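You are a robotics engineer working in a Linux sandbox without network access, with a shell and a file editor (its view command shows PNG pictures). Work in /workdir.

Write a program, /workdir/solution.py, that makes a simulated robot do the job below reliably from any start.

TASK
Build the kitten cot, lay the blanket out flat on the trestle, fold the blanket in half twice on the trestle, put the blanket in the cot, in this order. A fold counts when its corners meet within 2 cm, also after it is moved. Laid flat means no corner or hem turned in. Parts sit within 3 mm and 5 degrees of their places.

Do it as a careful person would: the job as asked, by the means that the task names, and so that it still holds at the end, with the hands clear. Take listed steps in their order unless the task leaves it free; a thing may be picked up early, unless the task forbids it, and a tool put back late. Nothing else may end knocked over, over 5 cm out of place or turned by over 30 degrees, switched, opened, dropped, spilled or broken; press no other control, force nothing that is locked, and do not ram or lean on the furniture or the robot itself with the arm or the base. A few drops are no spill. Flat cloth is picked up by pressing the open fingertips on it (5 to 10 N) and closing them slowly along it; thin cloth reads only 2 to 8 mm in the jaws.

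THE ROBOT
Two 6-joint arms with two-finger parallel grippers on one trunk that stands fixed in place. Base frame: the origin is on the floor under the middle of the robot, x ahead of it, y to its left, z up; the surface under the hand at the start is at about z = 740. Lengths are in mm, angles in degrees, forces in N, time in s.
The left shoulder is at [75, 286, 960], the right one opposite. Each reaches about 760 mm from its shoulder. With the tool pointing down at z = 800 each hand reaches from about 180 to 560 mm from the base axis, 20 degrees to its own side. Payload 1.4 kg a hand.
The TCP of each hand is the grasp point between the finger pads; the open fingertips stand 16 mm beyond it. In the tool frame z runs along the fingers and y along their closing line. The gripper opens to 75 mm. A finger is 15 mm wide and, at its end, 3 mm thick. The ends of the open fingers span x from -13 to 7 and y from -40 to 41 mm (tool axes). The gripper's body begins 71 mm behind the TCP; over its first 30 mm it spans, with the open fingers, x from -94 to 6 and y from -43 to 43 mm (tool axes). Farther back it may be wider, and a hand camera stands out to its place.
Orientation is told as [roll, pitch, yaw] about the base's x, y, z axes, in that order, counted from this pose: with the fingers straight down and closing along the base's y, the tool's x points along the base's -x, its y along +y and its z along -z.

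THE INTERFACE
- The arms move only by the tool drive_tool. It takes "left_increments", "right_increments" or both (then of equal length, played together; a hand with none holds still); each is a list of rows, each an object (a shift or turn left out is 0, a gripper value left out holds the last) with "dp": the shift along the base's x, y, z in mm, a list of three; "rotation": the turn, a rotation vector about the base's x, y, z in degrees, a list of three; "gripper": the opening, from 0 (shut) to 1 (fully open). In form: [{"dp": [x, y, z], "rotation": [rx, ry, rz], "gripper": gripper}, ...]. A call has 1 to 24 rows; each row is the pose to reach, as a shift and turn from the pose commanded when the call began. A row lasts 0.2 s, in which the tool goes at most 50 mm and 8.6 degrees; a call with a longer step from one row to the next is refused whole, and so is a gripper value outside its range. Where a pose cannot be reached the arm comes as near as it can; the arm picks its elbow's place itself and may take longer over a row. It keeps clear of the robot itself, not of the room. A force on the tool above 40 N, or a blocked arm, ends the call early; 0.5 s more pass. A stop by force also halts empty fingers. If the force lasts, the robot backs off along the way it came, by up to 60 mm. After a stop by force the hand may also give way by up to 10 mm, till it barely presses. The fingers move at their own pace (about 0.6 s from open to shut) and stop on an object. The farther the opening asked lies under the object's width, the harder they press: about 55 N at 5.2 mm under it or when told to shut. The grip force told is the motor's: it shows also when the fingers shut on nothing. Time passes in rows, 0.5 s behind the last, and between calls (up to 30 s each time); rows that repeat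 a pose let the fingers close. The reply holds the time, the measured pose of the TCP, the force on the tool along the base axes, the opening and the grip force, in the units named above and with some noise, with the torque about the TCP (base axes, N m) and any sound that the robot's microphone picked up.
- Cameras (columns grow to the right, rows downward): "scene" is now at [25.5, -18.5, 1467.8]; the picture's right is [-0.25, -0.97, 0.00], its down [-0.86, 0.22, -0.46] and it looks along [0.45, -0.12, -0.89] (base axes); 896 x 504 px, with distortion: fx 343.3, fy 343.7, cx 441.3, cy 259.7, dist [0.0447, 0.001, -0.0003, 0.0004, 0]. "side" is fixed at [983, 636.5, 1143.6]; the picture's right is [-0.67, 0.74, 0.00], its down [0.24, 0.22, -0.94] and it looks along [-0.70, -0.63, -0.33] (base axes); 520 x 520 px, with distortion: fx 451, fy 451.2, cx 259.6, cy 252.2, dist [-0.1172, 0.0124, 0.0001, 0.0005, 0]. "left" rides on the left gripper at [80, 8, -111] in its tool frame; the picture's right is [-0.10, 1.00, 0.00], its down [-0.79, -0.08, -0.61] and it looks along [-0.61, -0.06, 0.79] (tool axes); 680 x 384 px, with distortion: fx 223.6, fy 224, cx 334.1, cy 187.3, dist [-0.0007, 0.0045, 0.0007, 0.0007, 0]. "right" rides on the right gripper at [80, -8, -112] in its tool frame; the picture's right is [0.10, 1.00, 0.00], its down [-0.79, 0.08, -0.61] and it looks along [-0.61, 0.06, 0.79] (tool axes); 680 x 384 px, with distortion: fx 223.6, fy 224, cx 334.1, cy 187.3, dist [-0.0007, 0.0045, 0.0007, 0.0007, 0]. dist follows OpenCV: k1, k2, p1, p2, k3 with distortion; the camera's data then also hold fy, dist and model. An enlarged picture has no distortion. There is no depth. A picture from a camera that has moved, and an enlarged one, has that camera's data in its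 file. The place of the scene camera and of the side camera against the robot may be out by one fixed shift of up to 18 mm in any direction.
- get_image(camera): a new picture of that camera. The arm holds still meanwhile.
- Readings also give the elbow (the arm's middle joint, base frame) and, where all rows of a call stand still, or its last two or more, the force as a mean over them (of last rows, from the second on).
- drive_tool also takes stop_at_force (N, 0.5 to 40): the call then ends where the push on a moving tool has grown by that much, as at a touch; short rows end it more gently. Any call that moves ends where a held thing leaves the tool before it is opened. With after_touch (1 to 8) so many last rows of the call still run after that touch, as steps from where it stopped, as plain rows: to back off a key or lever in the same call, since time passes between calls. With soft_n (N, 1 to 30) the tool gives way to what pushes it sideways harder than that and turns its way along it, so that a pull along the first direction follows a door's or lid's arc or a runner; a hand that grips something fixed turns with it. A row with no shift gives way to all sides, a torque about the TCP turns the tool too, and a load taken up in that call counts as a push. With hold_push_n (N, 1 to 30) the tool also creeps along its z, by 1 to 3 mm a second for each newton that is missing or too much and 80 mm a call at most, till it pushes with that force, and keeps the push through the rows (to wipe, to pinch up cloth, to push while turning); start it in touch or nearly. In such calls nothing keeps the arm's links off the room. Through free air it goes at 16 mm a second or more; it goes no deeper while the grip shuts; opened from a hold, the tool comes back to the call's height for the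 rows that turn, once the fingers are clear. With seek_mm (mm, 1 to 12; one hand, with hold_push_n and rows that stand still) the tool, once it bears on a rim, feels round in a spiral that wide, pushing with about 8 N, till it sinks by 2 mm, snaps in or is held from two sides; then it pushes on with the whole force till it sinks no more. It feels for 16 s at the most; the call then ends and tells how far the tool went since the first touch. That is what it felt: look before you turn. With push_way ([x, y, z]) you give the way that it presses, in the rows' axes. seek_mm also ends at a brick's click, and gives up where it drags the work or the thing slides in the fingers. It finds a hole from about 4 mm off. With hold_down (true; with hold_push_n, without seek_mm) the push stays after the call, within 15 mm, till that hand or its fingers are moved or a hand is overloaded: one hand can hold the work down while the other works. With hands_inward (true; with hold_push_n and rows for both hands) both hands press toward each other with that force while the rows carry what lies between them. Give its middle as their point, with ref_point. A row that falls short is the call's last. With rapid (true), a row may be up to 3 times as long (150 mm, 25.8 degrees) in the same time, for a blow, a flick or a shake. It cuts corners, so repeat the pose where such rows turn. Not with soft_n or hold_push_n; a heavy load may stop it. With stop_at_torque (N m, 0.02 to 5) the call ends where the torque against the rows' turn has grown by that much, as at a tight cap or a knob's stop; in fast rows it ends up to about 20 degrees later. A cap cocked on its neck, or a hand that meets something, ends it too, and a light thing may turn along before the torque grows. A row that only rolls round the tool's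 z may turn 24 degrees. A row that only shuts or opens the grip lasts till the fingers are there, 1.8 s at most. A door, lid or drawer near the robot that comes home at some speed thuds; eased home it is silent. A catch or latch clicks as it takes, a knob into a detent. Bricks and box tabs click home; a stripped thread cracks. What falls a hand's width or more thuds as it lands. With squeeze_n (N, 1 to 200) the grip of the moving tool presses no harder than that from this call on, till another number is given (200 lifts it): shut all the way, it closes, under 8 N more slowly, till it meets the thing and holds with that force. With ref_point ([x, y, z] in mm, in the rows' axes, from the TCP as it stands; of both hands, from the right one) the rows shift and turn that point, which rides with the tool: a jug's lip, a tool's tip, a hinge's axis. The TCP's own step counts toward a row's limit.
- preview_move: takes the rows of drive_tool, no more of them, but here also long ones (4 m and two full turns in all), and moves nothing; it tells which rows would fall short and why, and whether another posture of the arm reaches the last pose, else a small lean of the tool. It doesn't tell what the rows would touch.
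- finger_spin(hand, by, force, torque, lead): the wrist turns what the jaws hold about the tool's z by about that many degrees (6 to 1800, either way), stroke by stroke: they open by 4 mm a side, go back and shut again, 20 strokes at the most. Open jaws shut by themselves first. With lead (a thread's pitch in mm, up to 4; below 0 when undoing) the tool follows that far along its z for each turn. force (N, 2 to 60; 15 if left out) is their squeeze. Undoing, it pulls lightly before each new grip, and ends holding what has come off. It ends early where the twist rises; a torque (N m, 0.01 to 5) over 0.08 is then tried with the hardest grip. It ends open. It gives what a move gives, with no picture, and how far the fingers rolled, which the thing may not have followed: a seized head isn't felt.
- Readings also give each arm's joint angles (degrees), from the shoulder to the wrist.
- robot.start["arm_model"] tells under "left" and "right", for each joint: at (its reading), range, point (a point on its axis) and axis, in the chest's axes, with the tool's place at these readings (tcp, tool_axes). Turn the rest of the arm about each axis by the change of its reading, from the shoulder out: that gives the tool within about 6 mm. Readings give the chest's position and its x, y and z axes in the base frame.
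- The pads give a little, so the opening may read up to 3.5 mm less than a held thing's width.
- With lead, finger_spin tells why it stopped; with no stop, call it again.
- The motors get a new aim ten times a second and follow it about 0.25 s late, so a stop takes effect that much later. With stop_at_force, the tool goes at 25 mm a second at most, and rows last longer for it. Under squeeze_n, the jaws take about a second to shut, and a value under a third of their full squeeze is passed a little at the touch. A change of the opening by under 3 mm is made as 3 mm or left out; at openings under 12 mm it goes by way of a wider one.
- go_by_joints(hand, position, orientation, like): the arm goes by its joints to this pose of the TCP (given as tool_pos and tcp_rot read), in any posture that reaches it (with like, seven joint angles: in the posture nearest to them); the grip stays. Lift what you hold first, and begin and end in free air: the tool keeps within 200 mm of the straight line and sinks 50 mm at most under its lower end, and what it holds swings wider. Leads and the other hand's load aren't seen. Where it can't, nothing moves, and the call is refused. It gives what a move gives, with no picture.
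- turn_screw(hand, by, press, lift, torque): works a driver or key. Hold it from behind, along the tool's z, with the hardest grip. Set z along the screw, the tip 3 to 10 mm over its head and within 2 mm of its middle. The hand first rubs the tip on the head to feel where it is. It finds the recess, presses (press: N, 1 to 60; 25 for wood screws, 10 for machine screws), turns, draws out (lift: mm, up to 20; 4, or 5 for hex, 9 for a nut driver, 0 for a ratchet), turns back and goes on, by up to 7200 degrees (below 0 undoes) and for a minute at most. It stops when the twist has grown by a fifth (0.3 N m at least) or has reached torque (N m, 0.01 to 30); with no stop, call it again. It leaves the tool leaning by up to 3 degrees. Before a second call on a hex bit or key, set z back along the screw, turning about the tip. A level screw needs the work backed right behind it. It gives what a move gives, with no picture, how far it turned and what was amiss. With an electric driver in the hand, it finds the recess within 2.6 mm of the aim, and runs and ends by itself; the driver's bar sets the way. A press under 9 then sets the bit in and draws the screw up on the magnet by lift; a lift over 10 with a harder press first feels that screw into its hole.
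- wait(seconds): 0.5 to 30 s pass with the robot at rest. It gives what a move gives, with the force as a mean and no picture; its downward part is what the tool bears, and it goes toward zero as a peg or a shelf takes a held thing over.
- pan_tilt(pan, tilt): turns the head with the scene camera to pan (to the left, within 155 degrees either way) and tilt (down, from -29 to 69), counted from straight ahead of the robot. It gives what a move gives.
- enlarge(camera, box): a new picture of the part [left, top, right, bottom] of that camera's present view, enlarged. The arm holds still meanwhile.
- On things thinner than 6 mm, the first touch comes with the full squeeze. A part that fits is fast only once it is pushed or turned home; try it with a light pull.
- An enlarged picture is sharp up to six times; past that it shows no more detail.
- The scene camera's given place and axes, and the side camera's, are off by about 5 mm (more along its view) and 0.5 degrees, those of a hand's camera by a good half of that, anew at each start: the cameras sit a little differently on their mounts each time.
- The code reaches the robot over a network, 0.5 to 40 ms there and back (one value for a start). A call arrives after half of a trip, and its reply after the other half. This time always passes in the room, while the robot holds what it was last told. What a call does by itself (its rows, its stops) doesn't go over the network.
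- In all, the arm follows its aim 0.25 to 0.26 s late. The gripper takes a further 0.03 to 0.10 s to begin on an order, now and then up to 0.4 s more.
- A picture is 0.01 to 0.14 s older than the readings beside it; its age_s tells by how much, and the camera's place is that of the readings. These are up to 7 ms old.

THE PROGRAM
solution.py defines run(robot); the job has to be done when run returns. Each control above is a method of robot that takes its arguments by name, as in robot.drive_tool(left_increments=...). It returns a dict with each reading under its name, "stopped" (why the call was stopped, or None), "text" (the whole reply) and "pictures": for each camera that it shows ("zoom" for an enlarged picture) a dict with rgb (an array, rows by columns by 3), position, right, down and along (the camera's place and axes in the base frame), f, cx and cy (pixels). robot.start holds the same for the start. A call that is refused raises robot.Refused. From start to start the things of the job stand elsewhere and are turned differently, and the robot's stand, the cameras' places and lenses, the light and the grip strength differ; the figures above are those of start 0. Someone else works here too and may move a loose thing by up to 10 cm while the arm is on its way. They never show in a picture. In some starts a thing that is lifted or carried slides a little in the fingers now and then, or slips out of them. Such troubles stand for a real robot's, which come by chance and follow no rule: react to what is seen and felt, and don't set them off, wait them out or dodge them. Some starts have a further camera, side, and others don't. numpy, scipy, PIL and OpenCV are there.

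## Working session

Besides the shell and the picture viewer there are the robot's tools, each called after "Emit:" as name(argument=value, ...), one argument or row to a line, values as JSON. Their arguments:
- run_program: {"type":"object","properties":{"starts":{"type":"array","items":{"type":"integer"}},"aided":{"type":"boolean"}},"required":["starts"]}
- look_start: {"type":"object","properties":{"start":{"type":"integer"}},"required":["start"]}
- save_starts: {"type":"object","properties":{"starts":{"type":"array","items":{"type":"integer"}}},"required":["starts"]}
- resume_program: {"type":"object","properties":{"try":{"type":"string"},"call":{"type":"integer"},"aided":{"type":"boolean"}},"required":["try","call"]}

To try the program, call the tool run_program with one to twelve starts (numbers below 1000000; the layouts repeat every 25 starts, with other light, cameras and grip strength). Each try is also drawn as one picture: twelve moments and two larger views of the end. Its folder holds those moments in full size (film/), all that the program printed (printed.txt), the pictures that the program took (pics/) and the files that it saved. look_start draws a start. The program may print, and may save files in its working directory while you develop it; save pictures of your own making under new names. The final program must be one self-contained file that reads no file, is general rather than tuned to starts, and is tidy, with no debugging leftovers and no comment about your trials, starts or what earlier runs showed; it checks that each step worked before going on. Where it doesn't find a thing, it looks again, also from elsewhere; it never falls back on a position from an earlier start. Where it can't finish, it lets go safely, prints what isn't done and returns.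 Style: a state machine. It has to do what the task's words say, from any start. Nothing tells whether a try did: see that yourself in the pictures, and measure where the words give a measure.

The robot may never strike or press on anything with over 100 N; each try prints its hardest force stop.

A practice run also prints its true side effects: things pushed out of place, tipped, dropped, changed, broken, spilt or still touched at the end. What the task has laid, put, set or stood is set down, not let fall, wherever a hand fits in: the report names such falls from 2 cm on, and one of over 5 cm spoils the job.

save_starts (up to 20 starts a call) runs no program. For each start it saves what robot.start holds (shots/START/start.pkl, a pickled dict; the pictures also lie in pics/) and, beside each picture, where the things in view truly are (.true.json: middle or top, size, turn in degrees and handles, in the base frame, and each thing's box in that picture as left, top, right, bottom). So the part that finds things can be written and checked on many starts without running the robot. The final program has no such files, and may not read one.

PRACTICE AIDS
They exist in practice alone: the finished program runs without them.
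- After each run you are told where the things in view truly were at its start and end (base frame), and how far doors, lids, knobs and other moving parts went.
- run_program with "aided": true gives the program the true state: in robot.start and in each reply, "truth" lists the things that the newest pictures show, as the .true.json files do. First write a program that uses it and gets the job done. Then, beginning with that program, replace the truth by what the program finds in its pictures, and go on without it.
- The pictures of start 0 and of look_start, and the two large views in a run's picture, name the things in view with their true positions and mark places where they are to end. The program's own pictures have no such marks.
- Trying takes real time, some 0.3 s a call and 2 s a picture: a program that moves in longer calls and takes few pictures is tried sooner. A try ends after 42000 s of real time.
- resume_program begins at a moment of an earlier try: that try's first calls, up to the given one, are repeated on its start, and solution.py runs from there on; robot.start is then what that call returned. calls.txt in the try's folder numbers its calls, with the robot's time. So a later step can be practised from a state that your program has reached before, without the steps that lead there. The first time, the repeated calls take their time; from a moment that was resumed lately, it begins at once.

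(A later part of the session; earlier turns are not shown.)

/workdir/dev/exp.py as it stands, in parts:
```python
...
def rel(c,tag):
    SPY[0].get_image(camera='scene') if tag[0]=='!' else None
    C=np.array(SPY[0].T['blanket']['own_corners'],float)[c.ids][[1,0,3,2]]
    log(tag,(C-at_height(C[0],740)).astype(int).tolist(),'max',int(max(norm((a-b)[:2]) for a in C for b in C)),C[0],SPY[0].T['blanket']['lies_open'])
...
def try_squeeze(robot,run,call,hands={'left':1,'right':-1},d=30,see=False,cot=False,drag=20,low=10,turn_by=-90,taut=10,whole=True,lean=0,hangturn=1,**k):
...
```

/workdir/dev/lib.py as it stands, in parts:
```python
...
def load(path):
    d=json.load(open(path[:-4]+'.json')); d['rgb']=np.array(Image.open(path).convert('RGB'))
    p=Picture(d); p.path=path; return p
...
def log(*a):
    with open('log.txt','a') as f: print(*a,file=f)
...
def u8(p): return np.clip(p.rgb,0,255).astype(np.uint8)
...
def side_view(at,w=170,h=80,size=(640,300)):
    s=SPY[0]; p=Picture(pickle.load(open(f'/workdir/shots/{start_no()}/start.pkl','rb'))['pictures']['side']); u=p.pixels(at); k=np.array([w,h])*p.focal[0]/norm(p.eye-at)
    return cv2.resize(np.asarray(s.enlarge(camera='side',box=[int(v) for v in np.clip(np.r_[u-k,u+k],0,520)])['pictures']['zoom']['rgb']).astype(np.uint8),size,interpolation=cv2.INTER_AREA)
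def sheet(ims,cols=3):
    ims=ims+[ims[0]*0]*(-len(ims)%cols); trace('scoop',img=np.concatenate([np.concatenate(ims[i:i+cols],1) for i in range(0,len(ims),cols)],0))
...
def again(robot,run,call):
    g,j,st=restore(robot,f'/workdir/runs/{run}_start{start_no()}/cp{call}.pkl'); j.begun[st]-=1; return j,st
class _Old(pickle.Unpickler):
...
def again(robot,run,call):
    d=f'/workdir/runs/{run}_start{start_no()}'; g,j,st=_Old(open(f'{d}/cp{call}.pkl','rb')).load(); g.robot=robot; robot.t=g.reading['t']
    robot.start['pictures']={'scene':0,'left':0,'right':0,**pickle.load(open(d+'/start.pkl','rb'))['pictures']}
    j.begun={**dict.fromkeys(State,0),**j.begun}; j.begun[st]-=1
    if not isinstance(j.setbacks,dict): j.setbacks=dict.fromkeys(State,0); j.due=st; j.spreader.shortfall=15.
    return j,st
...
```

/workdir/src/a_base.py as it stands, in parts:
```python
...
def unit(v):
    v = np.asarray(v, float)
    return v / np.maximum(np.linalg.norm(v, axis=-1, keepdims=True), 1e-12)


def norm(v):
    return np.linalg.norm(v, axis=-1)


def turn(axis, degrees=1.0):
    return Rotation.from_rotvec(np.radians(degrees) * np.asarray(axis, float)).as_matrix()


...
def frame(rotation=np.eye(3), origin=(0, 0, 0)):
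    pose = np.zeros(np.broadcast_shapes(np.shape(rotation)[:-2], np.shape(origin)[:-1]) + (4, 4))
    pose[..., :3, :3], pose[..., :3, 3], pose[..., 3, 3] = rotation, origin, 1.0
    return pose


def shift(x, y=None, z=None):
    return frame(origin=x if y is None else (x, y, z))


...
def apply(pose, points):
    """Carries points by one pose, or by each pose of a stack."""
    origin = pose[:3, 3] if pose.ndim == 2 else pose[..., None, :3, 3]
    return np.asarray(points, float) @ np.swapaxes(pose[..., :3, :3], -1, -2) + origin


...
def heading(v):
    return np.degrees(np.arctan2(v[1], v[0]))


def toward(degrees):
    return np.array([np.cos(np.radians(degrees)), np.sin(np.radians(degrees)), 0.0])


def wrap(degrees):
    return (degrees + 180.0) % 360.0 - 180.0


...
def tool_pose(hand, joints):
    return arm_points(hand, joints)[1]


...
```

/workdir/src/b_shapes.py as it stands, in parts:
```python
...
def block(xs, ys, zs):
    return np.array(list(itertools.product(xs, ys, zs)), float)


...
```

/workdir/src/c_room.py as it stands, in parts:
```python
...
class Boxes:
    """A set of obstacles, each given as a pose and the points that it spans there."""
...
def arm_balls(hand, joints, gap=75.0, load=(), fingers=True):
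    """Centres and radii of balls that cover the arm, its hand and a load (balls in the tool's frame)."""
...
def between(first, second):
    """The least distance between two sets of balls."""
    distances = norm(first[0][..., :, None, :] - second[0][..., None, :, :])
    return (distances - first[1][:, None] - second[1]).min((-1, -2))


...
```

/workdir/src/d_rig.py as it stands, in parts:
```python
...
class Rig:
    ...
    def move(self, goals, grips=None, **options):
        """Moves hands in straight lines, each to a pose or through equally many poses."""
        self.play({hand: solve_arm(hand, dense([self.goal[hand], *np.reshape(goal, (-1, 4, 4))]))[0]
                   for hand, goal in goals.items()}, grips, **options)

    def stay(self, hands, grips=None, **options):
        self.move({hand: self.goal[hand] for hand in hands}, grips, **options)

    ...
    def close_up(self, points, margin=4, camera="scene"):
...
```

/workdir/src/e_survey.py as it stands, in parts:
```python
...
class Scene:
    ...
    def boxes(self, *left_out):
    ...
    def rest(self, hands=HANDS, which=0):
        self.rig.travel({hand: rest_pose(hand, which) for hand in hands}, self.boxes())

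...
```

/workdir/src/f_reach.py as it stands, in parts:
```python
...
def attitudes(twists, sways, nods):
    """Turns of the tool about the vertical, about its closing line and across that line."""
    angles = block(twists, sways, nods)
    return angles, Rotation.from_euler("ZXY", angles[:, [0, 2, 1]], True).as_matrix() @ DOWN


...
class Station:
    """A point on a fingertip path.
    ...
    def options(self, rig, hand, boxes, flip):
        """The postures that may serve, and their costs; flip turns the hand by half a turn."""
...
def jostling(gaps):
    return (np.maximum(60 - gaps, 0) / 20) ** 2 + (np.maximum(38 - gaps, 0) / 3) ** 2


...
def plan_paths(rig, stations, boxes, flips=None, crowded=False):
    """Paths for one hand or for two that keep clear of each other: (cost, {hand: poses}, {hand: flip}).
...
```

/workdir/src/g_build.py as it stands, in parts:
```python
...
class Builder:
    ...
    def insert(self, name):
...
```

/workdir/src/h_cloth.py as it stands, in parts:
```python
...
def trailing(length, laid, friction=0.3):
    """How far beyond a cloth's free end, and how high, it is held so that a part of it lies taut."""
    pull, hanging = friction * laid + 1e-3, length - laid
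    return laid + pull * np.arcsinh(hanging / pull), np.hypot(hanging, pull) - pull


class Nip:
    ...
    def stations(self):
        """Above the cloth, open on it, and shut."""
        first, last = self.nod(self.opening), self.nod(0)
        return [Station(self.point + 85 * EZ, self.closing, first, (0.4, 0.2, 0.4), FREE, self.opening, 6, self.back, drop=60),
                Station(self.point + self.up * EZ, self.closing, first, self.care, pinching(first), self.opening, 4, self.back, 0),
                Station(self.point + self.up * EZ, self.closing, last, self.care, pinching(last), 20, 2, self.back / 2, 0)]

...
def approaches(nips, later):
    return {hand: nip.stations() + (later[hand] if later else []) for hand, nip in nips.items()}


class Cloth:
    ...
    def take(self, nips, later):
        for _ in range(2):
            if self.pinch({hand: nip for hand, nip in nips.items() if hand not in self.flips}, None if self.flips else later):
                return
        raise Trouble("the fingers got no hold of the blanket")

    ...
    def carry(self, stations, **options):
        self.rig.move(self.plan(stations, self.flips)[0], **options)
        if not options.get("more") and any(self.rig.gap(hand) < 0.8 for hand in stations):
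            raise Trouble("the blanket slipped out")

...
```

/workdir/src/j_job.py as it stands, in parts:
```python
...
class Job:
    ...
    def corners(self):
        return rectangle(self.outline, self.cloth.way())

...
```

```bash
cd /workdir; for r in 065; do cut -c1-360 runs/${r}_start13/log.txt; ls runs/${r}_start13/*.jpg; done
```

```text
BEGIN Mon Jan  4 01:03:30 2027 try_squeeze(robot,'059',101,see='right')
!before [[0, 0, 3], [-4, -11, 10], [0, -5, 15], [-1, -2, 21]] max 11 [ 515. -127.  743.] 0.26
EXC IndexError('list index out of range') [('run', 5), ('<module>', 1), ('try_squeeze', 54), ('sheet', 213)]ls: cannot access 'runs/065_start13/*.jpg': No such file or directory
```

```bash
cd /workdir && cat > /tmp/t1.py <<'EOF'
import sys; sys.path.insert(0,'/workdir/dev')
from lib import *
import lib
g,j,st=lib._Old(open('/workdir/runs/059_start13/cp101.pkl','rb')).load(); c=j.cloth; R=np.roll(j.corners(),2,0)
mid=R[2:].mean(0); way=heading(R[:2].mean(0)-mid); L=norm(R[:2].mean(0)-mid); d=30
B=j.scene.boxes('table','blanket','headboard','footboard')
for rot,(dx,dy) in ((0,(0,0)),(-90,(0,0)),(-90,(0,-200))):
  M=shift(dx,dy,0)@shift(R.mean(0))@frame(turn(EZ,rot))@shift(-R.mean(0)); R2=apply(M,R)
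  for hands in ({'left':1,'right':-1},):
    nips={h:Nip(R2[2 if s>0 else 3]+d*toward(way+rot-45*s),way+rot+45*s,37.5,37.5,(2,0.5,4)) for h,s in hands.items()}
    for h in hands:
        for f in (0,1): print(h,f,[ (len(o[1]),o[1].min(initial=99).round(1)) for o in (st.options(g,h,B,f) for st in nips[h].stations())])
    cost,paths,fl=plan_paths(g,approaches(nips,None),B)
    print(rot,hands,round(cost,1),fl,[p[1,:3,2] for p in paths.values()])
EOF
python3 /tmp/t1.py
```

```text
left 0 [(147, np.float64(0.8)), (189, np.float64(0.0)), (189, np.float64(0.0))]
left 1 [(211, np.float64(0.9)), (266, np.float64(0.1)), (268, np.float64(0.1))]
right 0 [(350, np.float64(0.6)), (378, np.float64(0.0)), (378, np.float64(0.0))]
right 1 [(248, np.float64(0.7)), (221, np.float64(0.2)), (221, np.float64(0.2))]
0 {'left': 1, 'right': -1} 10.4 {'left': 1, 'right': 0} [array([-0.3, -0.3, -0.9]), array([-0.1,  0.1, -1. ])]
left 0 [(298, np.float64(0.1)), (398, np.float64(0.0)), (410, np.float64(0.0))]
left 1 [(172, np.float64(1.6)), (0, np.float64(99.0)), (0, np.float64(99.0))]
right 0 [(169, np.float64(1.0)), (14, np.float64(25.3)), (14, np.float64(25.3))]
right 1 [(310, np.float64(0.0)), (419, np.float64(0.0)), (425, np.float64(0.0))]
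-90 {'left': 1, 'right': -1} 7.1 {'left': 0, 'right': 1} [array([-0.1,  0.1, -1. ]), array([ 0.4,  0.5, -0.8])]
left 0 [(148, np.float64(0.7)), (196, np.float64(0.1)), (206, np.float64(0.1))]
left 1 [(77, np.float64(2.3)), (21, np.float64(17.5)), (25, np.float64(17.4))]
right 0 [(2, np.float64(3.9)), (0, np.float64(99.0)), (2, np.float64(29.3))]
right 1 [(47, np.float64(2.1)), (15, np.float64(17.9)), (58, np.float64(6.1))]
-90 {'left': 1, 'right': -1} 128.1 {'left': 0, 'right': 1} [array([-0.1, -0.7, -0.7]), array([ 0.1, -0.1, -1. ])]
```

```bash
cd /workdir && cat > dev/queue.txt <<'EOF'
try_squeeze(robot,'059',101,{'right':-1},see='right',whole=False)
EOF
```

```text
(no output)
```

Emit:
resume_program(
  try="059_start13",
  call=101,
  aided=true,
)

```text
start 13: the program ran to its end; ended at 204 s after 22 calls; force stops 0; side effects: kb blanket is still touched; picture: runs/066_start13/film.png
truly, at the start (base frame, mm): headboard middle [379.0, 435.0, 820.0], turned 20.0 degrees; footboard middle [396.0, 388.0, 781.0], turned 20.0 degrees; blanket middle [426.0, 14.0, 764.0], its own corners [[366.0, 67.0, 743.0], [500.0, 126.0, 754.0], [414.0, -8.0, 799.0], [269.0, -83.0, 743.0]], 23% lying open; trestle top [580.0, 50.0, 740.0], turned -90.0 degrees; cot top [435.0, -370.0, 768.0], turned -90.0 degrees; board rack middle [387.0, 411.0, 753.0], turned 20.0 degrees; kitten cot middle [435.0, -370.0, 782.0], turned -90.0 degrees
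truly, at the end (base frame, mm): headboard middle [379.0, 435.0, 820.0], turned 20.0 degrees; footboard middle [396.0, 388.0, 781.0], turned 20.0 degrees; blanket middle [415.0, -28.0, 761.0], its own corners [[502.0, -135.0, 822.0], [508.0, -139.0, 806.0], [511.0, -140.0, 798.0], [511.0, -133.0, 795.0]], 22% lying open; trestle top [580.0, 50.0, 740.0], turned -90.0 degrees; cot top [434.0, -461.0, 768.0], turned -90.0 degrees; cot leaflet middle [755.0, 17.0, 873.0], turned -80.0 degrees; kitten cot middle [434.0, -461.0, 782.0], turned -90.0 degrees
```

```bash
cd /workdir; for r in 066; do cut -c1-360 runs/${r}_start13/log.txt; ls runs/${r}_start13/*.jpg; done
```

```text
BEGIN Mon Jan  4 01:04:20 2027 try_squeeze(robot,'059',101,{'right':-1},see='right',whole=False)
!before [[0, 0, 3], [-4, -11, 10], [0, -5, 15], [-1, -2, 21]] max 11 [ 515. -127.  743.] 0.26
[7 t=196.0 r=21] pressed 74.70 tips [[39, 5, -1], [-36, 4, -1]] C [[0, -24, 3], [-10, -27, 8], [-4, -28, 13], [-3, -24, 19]] 
[10 t=197.5 r=33] closing 55.20 tips [[25, 4, -2], [-31, 3, -1]] C [[0, -25, 4], [-12, -30, 14], [-4, -27, 19], [-3, -22, 26]] 
[13 t=199.2 r=47] closing 35.60 tips [[14, 3, -2], [-22, 3, -1]] C [[-1, -23, 18], [-14, -28, 22], [-7, -24, 29], [-7, -22, 35]] 
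[16 t=200.4 r=57] closing 19.50 tips [[5, 3, -2], [-15, 3, -2]] C [[-8, -24, 21], [-16, -27, 25], [-10, -24, 34], [-14, -20, 45]] 
[19 t=202.1 r=72] closing 10.80 tips [[0, 3, -2], [-11, 3, -2]] C [[-8, -25, 18], [-13, -30, 21], [-14, -27, 30], [-15, -20, 46]] 
[21 t=204.0 r=87] pinched [('r', 10.8, array([-3, -1, 38]))] CORNER [[-3, -26, 16], [-8, -31, 19], [-10, -28, 27], [-10, -21, 43]] d001_pinched.jpg
!pinched [[0, 0, 55], [0, -7, 58], [-3, -6, 66], [-9, -2, 82]] max 10 [ 511. -133.  795.] 0.22
[22 t=204.0 r=88] scoop d002_scoop.jpg
END
runs/066_start13/d001_pinched.jpg
runs/066_start13/d002_scoop.jpg
```

View /workdir/runs/066_start13/d002_scoop.jpg

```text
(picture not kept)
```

```bash
cd /workdir && cat >> dev/exp.py <<'EOF'
def try_one(robot,run,call,h='right',d=30,see=False,drag=10,low=8,turn_by=-90,peel=((60,70),(200,150),(330,230),(350,350)),fr=0.12,sway=50,first=0,pace=0.4,at=(0,-60),**k):
    j,st=again(robot,run,call); P.update(k); c=j.cloth; rig=c.rig; R=j.corners(); ims=[]
    way=heading(R[3]-R[1]); bis=heading(unit(R[[0,2]]-R[1]).sum(0)); hang=norm(R[3]-R[1])-d; off=wrap(bis-way)
    if see: PEEK[:]=[see,[]]
    nip=Nip(R[1]+d*toward(bis),bis+90,37.5,37.5,(2,0.5,4))
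    src=frame(turn(EZ,way),nip.point); dst=frame(turn(EZ,way+turn_by),R.mean(0)+(*at,0))@shift(d-164,0,0)
    def row(F,course,sw): return [Station(apply(F,(run,0,up)),heading(F[:3,0])+90+off,0,(0.5,0.3,0.5+(up<40)),opening=20,margin=4,sway=s) for (run,up),s in zip(course,sw)]
    def shot(at): ims.append(np.concatenate([side_view(at,230,200,(460,400)),cv2.resize(u8(rig.close_up(at+block((-190,190),(-190,190),[0]),0)),(460,400),interpolation=cv2.INTER_AREA)])); log('z',rig.goal[h][:3,2])
    try:
        lift=row(src,peel,[sway]*9)
        course=[(hang+drag,hang+50),(hang+drag,hang+10)]+[(hang+drag-r,u) for r,u in (trailing(hang,s*hang,fr) for s in (0.05,0.2,0.4,0.6,0.8))]+[(0,low)]
        lay=row(dst,course,[sway]*6+[sway/2,0])
        c.take({h:nip},{h:lift[2:]+lay[1::3]})
        c.carry({h:lift[:2]},pace=0.4); shot(apply(src,(150,0,60)))
        c.carry({h:lift[2:]+lay[:1]},pace=0.4); rig.stay([h],bias=rig.sag([h],0.7),rows=4)
        shot(apply(dst,(hang+drag,0,190))); rel(c,'hang')
        c.carry({h:lay[1:6]},pace=pace); shot(apply(dst,(hang/2,0,60))); rel(c,'half')
        c.carry({h:lay[6:]},pace=pace)
        rig.stay([h],{h:(10,60)},rows=6,more=True); c.flips={}
        rig.move({h:shift(70*EZ-20*dst[:3,0])@rig.goal[h]},pace=0.4); c.scene.rest(which=2); shot(apply(dst,(hang/2,0,0))); rel(c,'end')
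    finally:
        if see: sheet(PEEK[1],5)
        if ims: sheet(ims,4)
EOF
python3 -c "
import sys; sys.path.insert(0,'dev')
from lib import *
a,t=attitudes([0],[40],[0]); print((turn(EZ,90-90)@t[0])[:,2])"
cat > dev/queue.txt <<'EOF'
try_one(robot,'059',101,sway=-50)
EOF
```

```text
[-0.6  0.  -0.8]
```

```bash
cd /workdir && cat > dev/queue.txt <<'EOF'
try_one(robot,'059',101,sway=60,turn_by=90,at=(20,-100))
EOF
```

```text
(no output)
```

Emit:
resume_program(
  try="059_start13",
  call=101,
  aided=true,
)

```text
start 13: the program ran to its end; ended at 231 s after 23 calls; force stops 0; side effects: none; picture: runs/067_start13/film.png
truly, at the start (base frame, mm): headboard middle [379.0, 435.0, 820.0], turned 20.0 degrees; footboard middle [396.0, 388.0, 781.0], turned 20.0 degrees; blanket middle [426.0, 14.0, 764.0], its own corners [[366.0, 67.0, 743.0], [500.0, 126.0, 754.0], [414.0, -8.0, 799.0], [269.0, -83.0, 743.0]], 23% lying open; trestle top [580.0, 50.0, 740.0], turned -90.0 degrees; cot top [435.0, -370.0, 768.0], turned -90.0 degrees; board rack middle [387.0, 411.0, 753.0], turned 20.0 degrees; kitten cot middle [435.0, -370.0, 782.0], turned -90.0 degrees
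truly, at the end (base frame, mm): headboard middle [379.0, 435.0, 820.0], turned 20.0 degrees; footboard middle [396.0, 388.0, 781.0], turned 20.0 degrees; blanket middle [438.0, -137.0, 762.0], its own corners [[538.0, -23.0, 772.0], [541.0, -22.0, 755.0], [539.0, -24.0, 750.0], [531.0, -42.0, 743.0]], 19% lying open; trestle top [580.0, 50.0, 740.0], turned -90.0 degrees; cot top [434.0, -461.0, 768.0], turned -90.0 degrees
```

```bash
cd /workdir; for r in 067; do cut -c1-360 runs/${r}_start13/log.txt; ls runs/${r}_start13/*.jpg; done
```

```text
BEGIN Mon Jan  4 01:09:09 2027 try_one(robot,'059',101,sway=60,turn_by=90,at=(20,-100))
[3 t=190.6 r=11] pressed [(array([-2.8, -0.2, -4.7]), array([ 0.2, -0.2, -1. ]))] 
[6 t=195.0 r=40] pinched [('r', 6.5, array([-4,  0, 38]))] CORNER [[6, 16, 2], [7, 25, 10], [5, 26, 19], [4, 19, 46]] d001_pinched.jpg
z [ 0.5 -0.3 -0.8]
z [ 0.6 -0.1 -0.8]
hang [[0, 0, 352], [7, 3, 364], [5, 5, 373], [-14, 11, 396]] max 22 [ 301. -228. 1092.] 0.08
z [ 0.4  0.4 -0.8]
half [[0, 0, 94], [3, 3, 112], [1, 3, 127], [-14, -9, 147]] max 20 [479. -82. 834.] 0.16
z [-0.1 -0.3 -1. ]
end [[0, 0, 3], [8, 18, 10], [10, 20, 15], [7, 19, 32]] max 22 [531. -42. 743.] 0.19
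[23 t=231.2 r=226] scoop d002_scoop.jpg
END
runs/067_start13/d001_pinched.jpg
runs/067_start13/d002_scoop.jpg
```

View /workdir/runs/067_start13/d002_scoop.jpg

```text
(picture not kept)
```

```bash
cd /workdir && cat > /tmp/t1.py <<'EOF'
import sys; sys.path.insert(0,'/workdir/dev')
from lib import *
import lib
g,j,st=lib._Old(open('/workdir/runs/059_start13/cp101.pkl','rb')).load(); c=j.cloth; d=36
def pair(stations,B):
    opts={h:{f:[s.options(g,h,B,f) for s in row] for f in (0,1)} for h,row in stations.items()}
    out=[]
    for fl in itertools.product((0,1),repeat=2):
        (ja,ca),(jb,cb)=[opts[h][f][0] for h,f in zip(HANDS,fl)]
        if not len(ja) or not len(jb): out.append(f'{fl} -- {len(ja)} {len(jb)}'); continue
        ia,ib=np.argsort(ca)[:70],np.argsort(cb)[:70]
        A=arm_balls('left',ja[ia],50);Bb=arm_balls('right',jb[ib],50)
        gap=np.array([between((a,A[1]),Bb) for a in A[0]]); T=ca[ia][:,None]+cb[ib]+jostling(gap); a,b=np.unravel_index(T.argmin(),T.shape)
        out.append(f'{fl} {T.min():.1f} g{gap[a,b]:.0f} {tool_pose("left",ja[ia[a]])[:2,2]}{tool_pose("right",jb[ib[b]])[:2,2]}')
    return ' | '.join(out)
def nips(F,kinds):
    way=heading(F[:3,0]); o={}
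    for (h,s),k in zip(SIDE.items(),kinds):
        C=apply(F,(0,100*s,0))
        o[h]=[(Nip(C+d*toward(way-45*s),way+45*s,37.5,37.5,(2,0.5,4),level=F[2,3]) if k=='q' else Nip(C+60*toward(way-45*s),way-45*s,74,0,(2,0.5,4),14,level=F[2,3])).stations()[1]]
    return o
for kinds in ('qq','sq'):
  print(kinds)
  for x,y in ((360,-30),(360,-120),(360,-200),(410,-120)):
    print(' pick',x,y,pair(nips(frame(turn(EZ,90),(x,y,740)),kinds),BODY))
  for x,y,yaw in ((410,-220,0),(450,-220,0),(410,-300,0),(460,-300,0),(420,-380,0),(450,-380,15)):
    cot=frame(turn(EZ,yaw-90),(x,y,740)); B=BODY+Boxes([(cot,p) for p in COT_BOXES[1:]]+[(cot@SEATS[n],np.concatenate(BOARDS[n])) for n in BOARDS])
    print(' end',x,y,yaw,pair(nips(cot@frame(turn(EZ,90),(0,-130,COT_FLOOR)),kinds),B))
EOF
python3 /tmp/t1.py
```

```text
qq
 pick 360 -30 (0, 0) 1.5 g47 [0.1 0.1][-0.3  0.3] | (0, 1) 3.9 g38 [-0.  -0.2][-0.4  0.4] | (1, 0) 1.0 g55 [-0.2 -0.2][-0.3  0.3] | (1, 1) 1.4 g49 [-0.1 -0.1][-0.4  0.4]
 pick 360 -120 (0, 0) 1.1 g46 [0.1 0.1][-0.3  0.3] | (0, 1) 20.6 g27 [-0.1 -0.3][-0.3  0.4] | (1, 0) 0.7 g51 [-0.2 -0.2][-0.2  0.2] | (1, 1) 2.8 g40 [-0.2 -0.2][-0.3  0.4]
 pick 360 -200 (0, 0) 1.8 g49 [0.1 0. ][-0.3  0.3] | (0, 1) 28.7 g25 [-0.1 -0.3][-0.2  0.5] | (1, 0) 1.2 g56 [-0.2 -0.3][-0.2  0.2] | (1, 1) 4.8 g40 [-0.1 -0.3][-0.2  0.2]
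 pick 410 -120 (0, 0) 1.9 g45 [0.2 0.2][-0.2  0.3] | (0, 1) 8.4 g33 [0.5 0.3][ 0.1 -0. ] | (1, 0) 1.8 g50 [-0.2 -0.2][-0.2  0.3] | (1, 1) 2.9 g40 [-0.2 -0.2][-0.3  0.4]
 end 410 -220 0 (0, 0) 180.1 g6 [ 0.  -0.1][-0.1 -0.1] | (0, 1) 34.2 g33 [ 0.2 -0.1][0.1 0.2] | (1, 0) -- 0 7 | (1, 1) -- 0 300
 end 450 -220 0 (0, 0) 185.7 g4 [ 0.3 -0.1][-0.1 -0.1] | (0, 1) 27.1 g32 [ 0.5 -0.1][-0.5 -0.3] | (1, 0) -- 0 8 | (1, 1) -- 0 332
 end 410 -300 0 (0, 0) 161.2 g2 [ 0.3 -0.3][-0.2 -0.4] | (0, 1) 36.2 g23 [ 0.3 -0.3][-0.3 -0.1] | (1, 0) -- 0 18 | (1, 1) -- 0 302
 end 460 -300 0 (0, 0) -- 0 19 | (0, 1) -- 0 333 | (1, 0) -- 0 19 | (1, 1) -- 0 333
 end 420 -380 0 (0, 0) -- 0 45 | (0, 1) -- 0 343 | (1, 0) -- 0 45 | (1, 1) -- 0 343
 end 450 -380 15 (0, 0) -- 0 82 | (0, 1) -- 0 331 | (1, 0) -- 0 82 | (1, 1) -- 0 331
sq
 pick 360 -30 (0, 0) 2.5 g55 [ 0.1 -0. ][-0.1  0.1] | (0, 1) 3.5 g40 [0.1 0.2][-0.3  0.4] | (1, 0) 27.1 g43 [0.2 0.2][-0.1  0.1] | (1, 1) 34.0 g32 [0.2 0.3][-0.   0.1]
 pick 360 -120 (0, 0) 2.5 g45 [0.1 0.1][ 0.1 -0.1] | (0, 1) 3.4 g39 [0.2 0.1][-0.1  0.1] | (1, 0) 27.5 g39 [0.2 0.1][0. 0.] | (1, 1) 28.0 g39 [0.2 0.3][ 0.1 -0.1]
 pick 360 -200 (0, 0) 5.3 g54 [ 0.2 -0.2][ 0.1 -0.1] | (0, 1) 6.6 g48 [ 0.2 -0.2][-0.1  0.1] | (1, 0) -- 0 450 | (1, 1) -- 0 234
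 pick 410 -120 (0, 0) 0.3 g55 [ 0.4 -0.1][ 0.1 -0.1] | (0, 1) 1.8 g46 [ 0.4 -0.1][-0.   0.1] | (1, 0) 26.6 g45 [0.4 0.2][ 0.2 -0.2] | (1, 1) 26.7 g41 [0.4 0.2][ 0.1 -0.1]
 end 410 -220 0 (0, 0) -- 0 7 | (0, 1) -- 0 300 | (1, 0) -- 0 7 | (1, 1) -- 0 300
 end 450 -220 0 (0, 0) -- 0 8 | (0, 1) -- 0 332 | (1, 0) -- 0 8 | (1, 1) -- 0 332
 end 410 -300 0 (0, 0) -- 0 18 | (0, 1) -- 0 302 | (1, 0) -- 0 18 | (1, 1) -- 0 302
 end 460 -300 0 (0, 0) -- 0 19 | (0, 1) -- 0 333 | (1, 0) -- 0 19 | (1, 1) -- 0 333
 end 420 -380 0 (0, 0) -- 0 45 | (0, 1) -- 0 343 | (1, 0) -- 0 45 | (1, 1) -- 0 343
 end 450 -380 15 (0, 0) -- 0 82 | (0, 1) -- 0 331 | (1, 0) -- 0 82 | (1, 1) -- 0 331
```

```bash
cd /workdir && python3 - <<'EOF'
s=open('/tmp/t1.py').read()
s=s[:s.index("for kinds in")]
s=s.replace('''{tool_pose("left",ja[ia[a]])[:2,2]}{tool_pose("right",jb[ib[b]])[:2,2]}''','''{ang(stations,"left",ja[ia[a]],fl[0])}{ang(stations,"right",jb[ib[b]],fl[1])}''')
s+='''
def ang(S,h,q,f): return Rotation.from_matrix(turn(EZ,90-S[h][0].closing)@tool_pose(h,q)[:3,:3]@turn(EZ,180*f)@DOWN).as_euler('ZXY',True)[[0,2,1]].round().astype(int)
def ends(F,kinds,w,run,up):
    way=heading(F[:3,0]); o={}
    for (h,s),k in zip(SIDE.items(),kinds):
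        C=apply(F,(run,(w/2-25)*s,up))
        o[h]=[Station(C,way+45*s,0,(0.4,0.2,0.5),opening=40,margin=4,give=0,sway=-15*s) if k=='q' else Station(C,way-45*s,30,(0.4,0.4,0.3),opening=30,margin=4,give=0)]
    return o
if __name__=='__main__':
 for name,M,w,L in (('X',frame(turn(EZ,90),(0,-130,COT_FLOOR)),200,260),('Z',frame(turn(EZ,0),(-100,0,COT_FLOOR)),260,200)):
  for kinds in ('qq','sq'):
   print(name,kinds)
   for x,y,yaw in ((430,-220,0),(410,-300,0),(460,-300,0),(420,-380,0)):
    cot=frame(turn(EZ,yaw-90),(x,y,740)); B=BODY+Boxes([(cot,p) for p in COT_BOXES[1:]]+[(cot@SEATS[n],np.concatenate(BOARDS[n])) for n in BOARDS])
    for run,up in ((25,30),(L,L-10)):
        S=ends(cot@M,kinds if name=='X' else kinds[::-1],w,run,up)
        if name=='Z': S={'left':S['right'],'right':S['left']}
        print(' ',x,y,up,pair(S,B))
'''
open('/tmp/t2.py','w').write(s)
EOF
python3 /tmp/t2.py
```

```text
X qq
  430 -220 30 (0, 0) 0.7 g62 [  0 -24   0][ 15   0 -24] | (0, 1) 0.4 g65 [  0 -36 -12][  0  36 -12] | (1, 0) 2.7 g90 [ 60  12 -12][ 15   0 -24] | (1, 1) 2.1 g64 [ 60  12 -12][  0  24 -12]
  430 -220 250 (0, 0) 0.7 g113 [  0 -65   0][15 36  0] | (0, 1) 0.5 g91 [  0 -65   0][ 0 50  0] | (1, 0) 3.4 g134 [-60 -24  50][15 36  0] | (1, 1) 3.2 g127 [-60 -24  50][ 0 50  0]
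  410 -300 30 (0, 0) 0.6 g79 [-15 -36 -12][  0   0 -12] | (0, 1) 0.4 g60 [-15 -36 -12][-15  12 -12] | (1, 0) 2.4 g58 [ 60  24 -24][ 15 -12 -12] | (1, 1) 2.2 g60 [ 60  24 -24][ 0 24  0]
  410 -300 250 (0, 0) 0.6 g111 [  0 -80   0][15 24 12] | (0, 1) 0.5 g107 [  0 -80   0][ 0 50  0] | (1, 0) 3.7 g125 [ 45 -36 -65][15 24 12] | (1, 1) 3.7 g117 [ 45 -36 -65][ 0 50  0]
  460 -300 30 (0, 0) 0.6 g56 [-15 -36 -12][ 15   0 -12] | (0, 1) 0.4 g65 [  0 -36 -12][  0  36 -12] | (1, 0) 4.2 g64 [ 60  12 -24][ 15 -12 -12] | (1, 1) 4.0 g60 [ 60  12 -24][ 0 24  0]
  460 -300 250 (0, 0) 0.9 g114 [  0 -95   0][15 50 12] | (0, 1) 0.9 g103 [  0 -95   0][-15  50   0] | (1, 0) 4.2 g131 [-30 -50  65][15 50 12] | (1, 1) 4.1 g121 [-30 -50  65][-15  50   0]
  420 -380 30 (0, 0) 0.8 g74 [-30 -50 -12][  0 -12 -12] | (0, 1) 0.7 g58 [-30 -50 -12][ 0 12  0] | (1, 0) 5.1 g79 [ 75  36 -36][  0 -12   0] | (1, 1) 5.0 g64 [ 75  36 -36][ 0 12  0]
  420 -380 250 (0, 0) -- 0 600 | (0, 1) -- 0 600 | (1, 0) -- 0 600 | (1, 1) -- 0 600
X sq
  430 -220 30 (0, 0) 1.0 g85 [  0 -24  12][ 15   0 -24] | (0, 1) 0.5 g59 [-15 -24  12][  0  24 -12] | (1, 0) 0.6 g66 [-15   0  24][ 30   0 -12] | (1, 1) 0.1 g58 [ 0  0 12][ 0 24  0]
  430 -220 250 (0, 0) 0.6 g120 [ 0  0 65][15 36  0] | (0, 1) 0.4 g96 [ 0  0 65][ 0 50  0] | (1, 0) 0.6 g129 [ 0  0 65][15 36  0] | (1, 1) 0.4 g121 [ 0  0 65][ 0 50  0]
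  410 -300 30 (0, 0) 0.9 g60 [-15 -36  24][ 15 -12 -12] | (0, 1) 0.7 g62 [-15 -36  24][ 0 24  0] | (1, 0) 0.8 g61 [-15 -12  24][ 15 -12 -12] | (1, 1) 0.6 g71 [-15 -12  24][ 0 24  0]
  410 -300 250 (0, 0) 0.7 g127 [-15   0  65][15 24 12] | (0, 1) 0.7 g119 [-15   0  65][ 0 50  0] | (1, 0) 0.7 g131 [ 15 -12  65][15 24 12] | (1, 1) 0.6 g124 [ 15 -12  65][ 0 50  0]
  460 -300 30 (0, 0) 1.1 g66 [  0 -36  24][ 15 -12 -12] | (0, 1) 0.9 g58 [  0 -36  24][ 0 24  0] | (1, 0) 0.5 g65 [ 0  0 24][ 15 -12 -12] | (1, 1) 0.3 g66 [ 0  0 24][ 0 24  0]
  460 -300 250 (0, 0) 1.0 g135 [  0 -12  80][15 50 12] | (0, 1) 0.9 g118 [  0 -12  80][-15  50   0] | (1, 0) 1.0 g134 [ 0 12 80][15 50 12] | (1, 1) 0.9 g117 [ 0 12 80][-15  50   0]
  420 -380 30 (0, 0) 1.5 g77 [ 15 -50  24][  0 -12   0] | (0, 1) 1.4 g64 [ 15 -50  24][ 0 12  0] | (1, 0) 1.5 g86 [  0 -12  36][  0 -12   0] | (1, 1) 1.4 g67 [  0 -12  36][ 0 12  0]
  420 -380 250 (0, 0) -- 0 600 | (0, 1) -- 0 600 | (1, 0) -- 0 600 | (1, 1) -- 0 600
Z qq
  430 -220 30 (0, 0) 3.5 g63 [ 60 -12  12][45 36 12] | (0, 1) 3.0 g48 [ 60 -12  12][15 50  0] | (1, 0) 1.0 g72 [ 0 24  0][45  0 12] | (1, 1) 0.5 g58 [ 0 36 12][ 0 36 12]
  430 -220 190 (0, 0) 2.8 g60 [45 12 50][15 24 12] | (0, 1) 2.7 g64 [45 12 50][ 0 36 12] | (1, 0) 0.7 g54 [ 0 65 12][15 24  0] | (1, 1) 0.6 g62 [-15  65   0][ 0 36  0]
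  410 -300 30 (0, 0) 2.6 g61 [ 60 -24  24][30 12  0] | (0, 1) 3.1 g49 [ 60 -24  24][-15  50 -12] | (1, 0) 0.7 g83 [-15  36  12][30 12  0] | (1, 1) 0.7 g58 [-15  36  12][ 0 50  0]
  410 -300 190 (0, 0) 3.6 g60 [15 36 65][15  0 24] | (0, 1) 3.5 g57 [15 36 65][ 0 36 12] | (1, 0) 1.1 g56 [-15  80  12][15 12 12] | (1, 1) 1.1 g62 [-15  80  12][ 0 36 12]
  460 -300 30 (0, 0) 4.4 g85 [ 60 -12  24][30 12  0] | (0, 1) 4.3 g61 [ 60 -12  24][ 0 50  0] | (1, 0) 0.6 g91 [ 0 36 12][30 12  0] | (1, 1) 0.6 g68 [ 0 36 12][ 0 50  0]
  460 -300 190 (0, 0) 4.1 g60 [15 50 65][15 24 12] | (0, 1) 4.2 g59 [15 50 65][ 0 36 12] | (1, 0) 1.4 g68 [-30  95 -12][15 12 12] | (1, 1) 1.4 g70 [-30  95 -12][ 0 24 12]
  420 -380 30 (0, 0) 5.3 g95 [ 75 -36  36][15 36  0] | (0, 1) 5.3 g58 [ 75 -36  36][ 0 36 12] | (1, 0) 1.0 g83 [-30  50  12][15 36  0] | (1, 1) 1.0 g59 [-30  50  12][ 0 36 12]
  420 -380 190 (0, 0) -- 0 573 | (0, 1) -- 0 586 | (1, 0) -- 0 573 | (1, 1) -- 0 586
Z sq
  430 -220 30 (0, 0) 1.3 g68 [  0 -24  12][45  0 12] | (0, 1) 0.9 g72 [  0 -24  12][15 50  0] | (1, 0) 1.0 g74 [ 0  0 12][45  0 12] | (1, 1) 0.6 g62 [-15   0  24][ 0 50  0]
  430 -220 190 (0, 0) 0.7 g64 [  0 -24  50][15 24 12] | (0, 1) 0.7 g62 [  0 -24  50][-15  36   0] | (1, 0) 0.7 g60 [-15 -12  65][15 24  0] | (1, 1) 0.7 g59 [  0 -24  50][ 0 36 12]
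  410 -300 30 (0, 0) 1.1 g83 [-15 -36  24][30 12  0] | (0, 1) 1.1 g65 [-15 -36  24][ 0 50  0] | (1, 0) 1.0 g66 [-15 -12  24][30 12  0] | (1, 1) 0.9 g77 [ 0  0 24][ 0 50  0]
  410 -300 190 (0, 0) 1.3 g53 [-15 -24  80][15 12 12] | (0, 1) 1.2 g54 [-15 -24  80][ 0 24 12] | (1, 0) 1.8 g62 [180 144  85][15  0 12] | (1, 1) 1.8 g56 [180 144  85][ 0 12 12]
  460 -300 30 (0, 0) 1.3 g115 [  0 -36  24][30 12  0] | (0, 1) 1.2 g86 [  0 -36  24][ 0 50  0] | (1, 0) 0.7 g84 [ 0  0 24][30 12  0] | (1, 1) 0.6 g77 [ 0  0 24][ 0 50  0]
  460 -300 190 (0, 0) 1.3 g65 [-15 -24  80][15 12 12] | (0, 1) 1.3 g65 [-15 -24  80][ 0 24 12] | (1, 0) 1.4 g54 [180 168  85][15 12 12] | (1, 1) 1.3 g57 [ 180 -180   85][ 0 24 12]
  420 -380 30 (0, 0) 1.8 g104 [ 15 -50  24][15 36  0] | (0, 1) 1.8 g82 [ 15 -50  24][ 0 36 12] | (1, 0) 1.8 g73 [  0 -12  36][15 36  0] | (1, 1) 1.8 g72 [  0 -12  36][ 0 36 12]
  420 -380 190 (0, 0) -- 0 573 | (0, 1) -- 0 586 | (1, 0) -- 0 573 | (1, 1) -- 0 586
```

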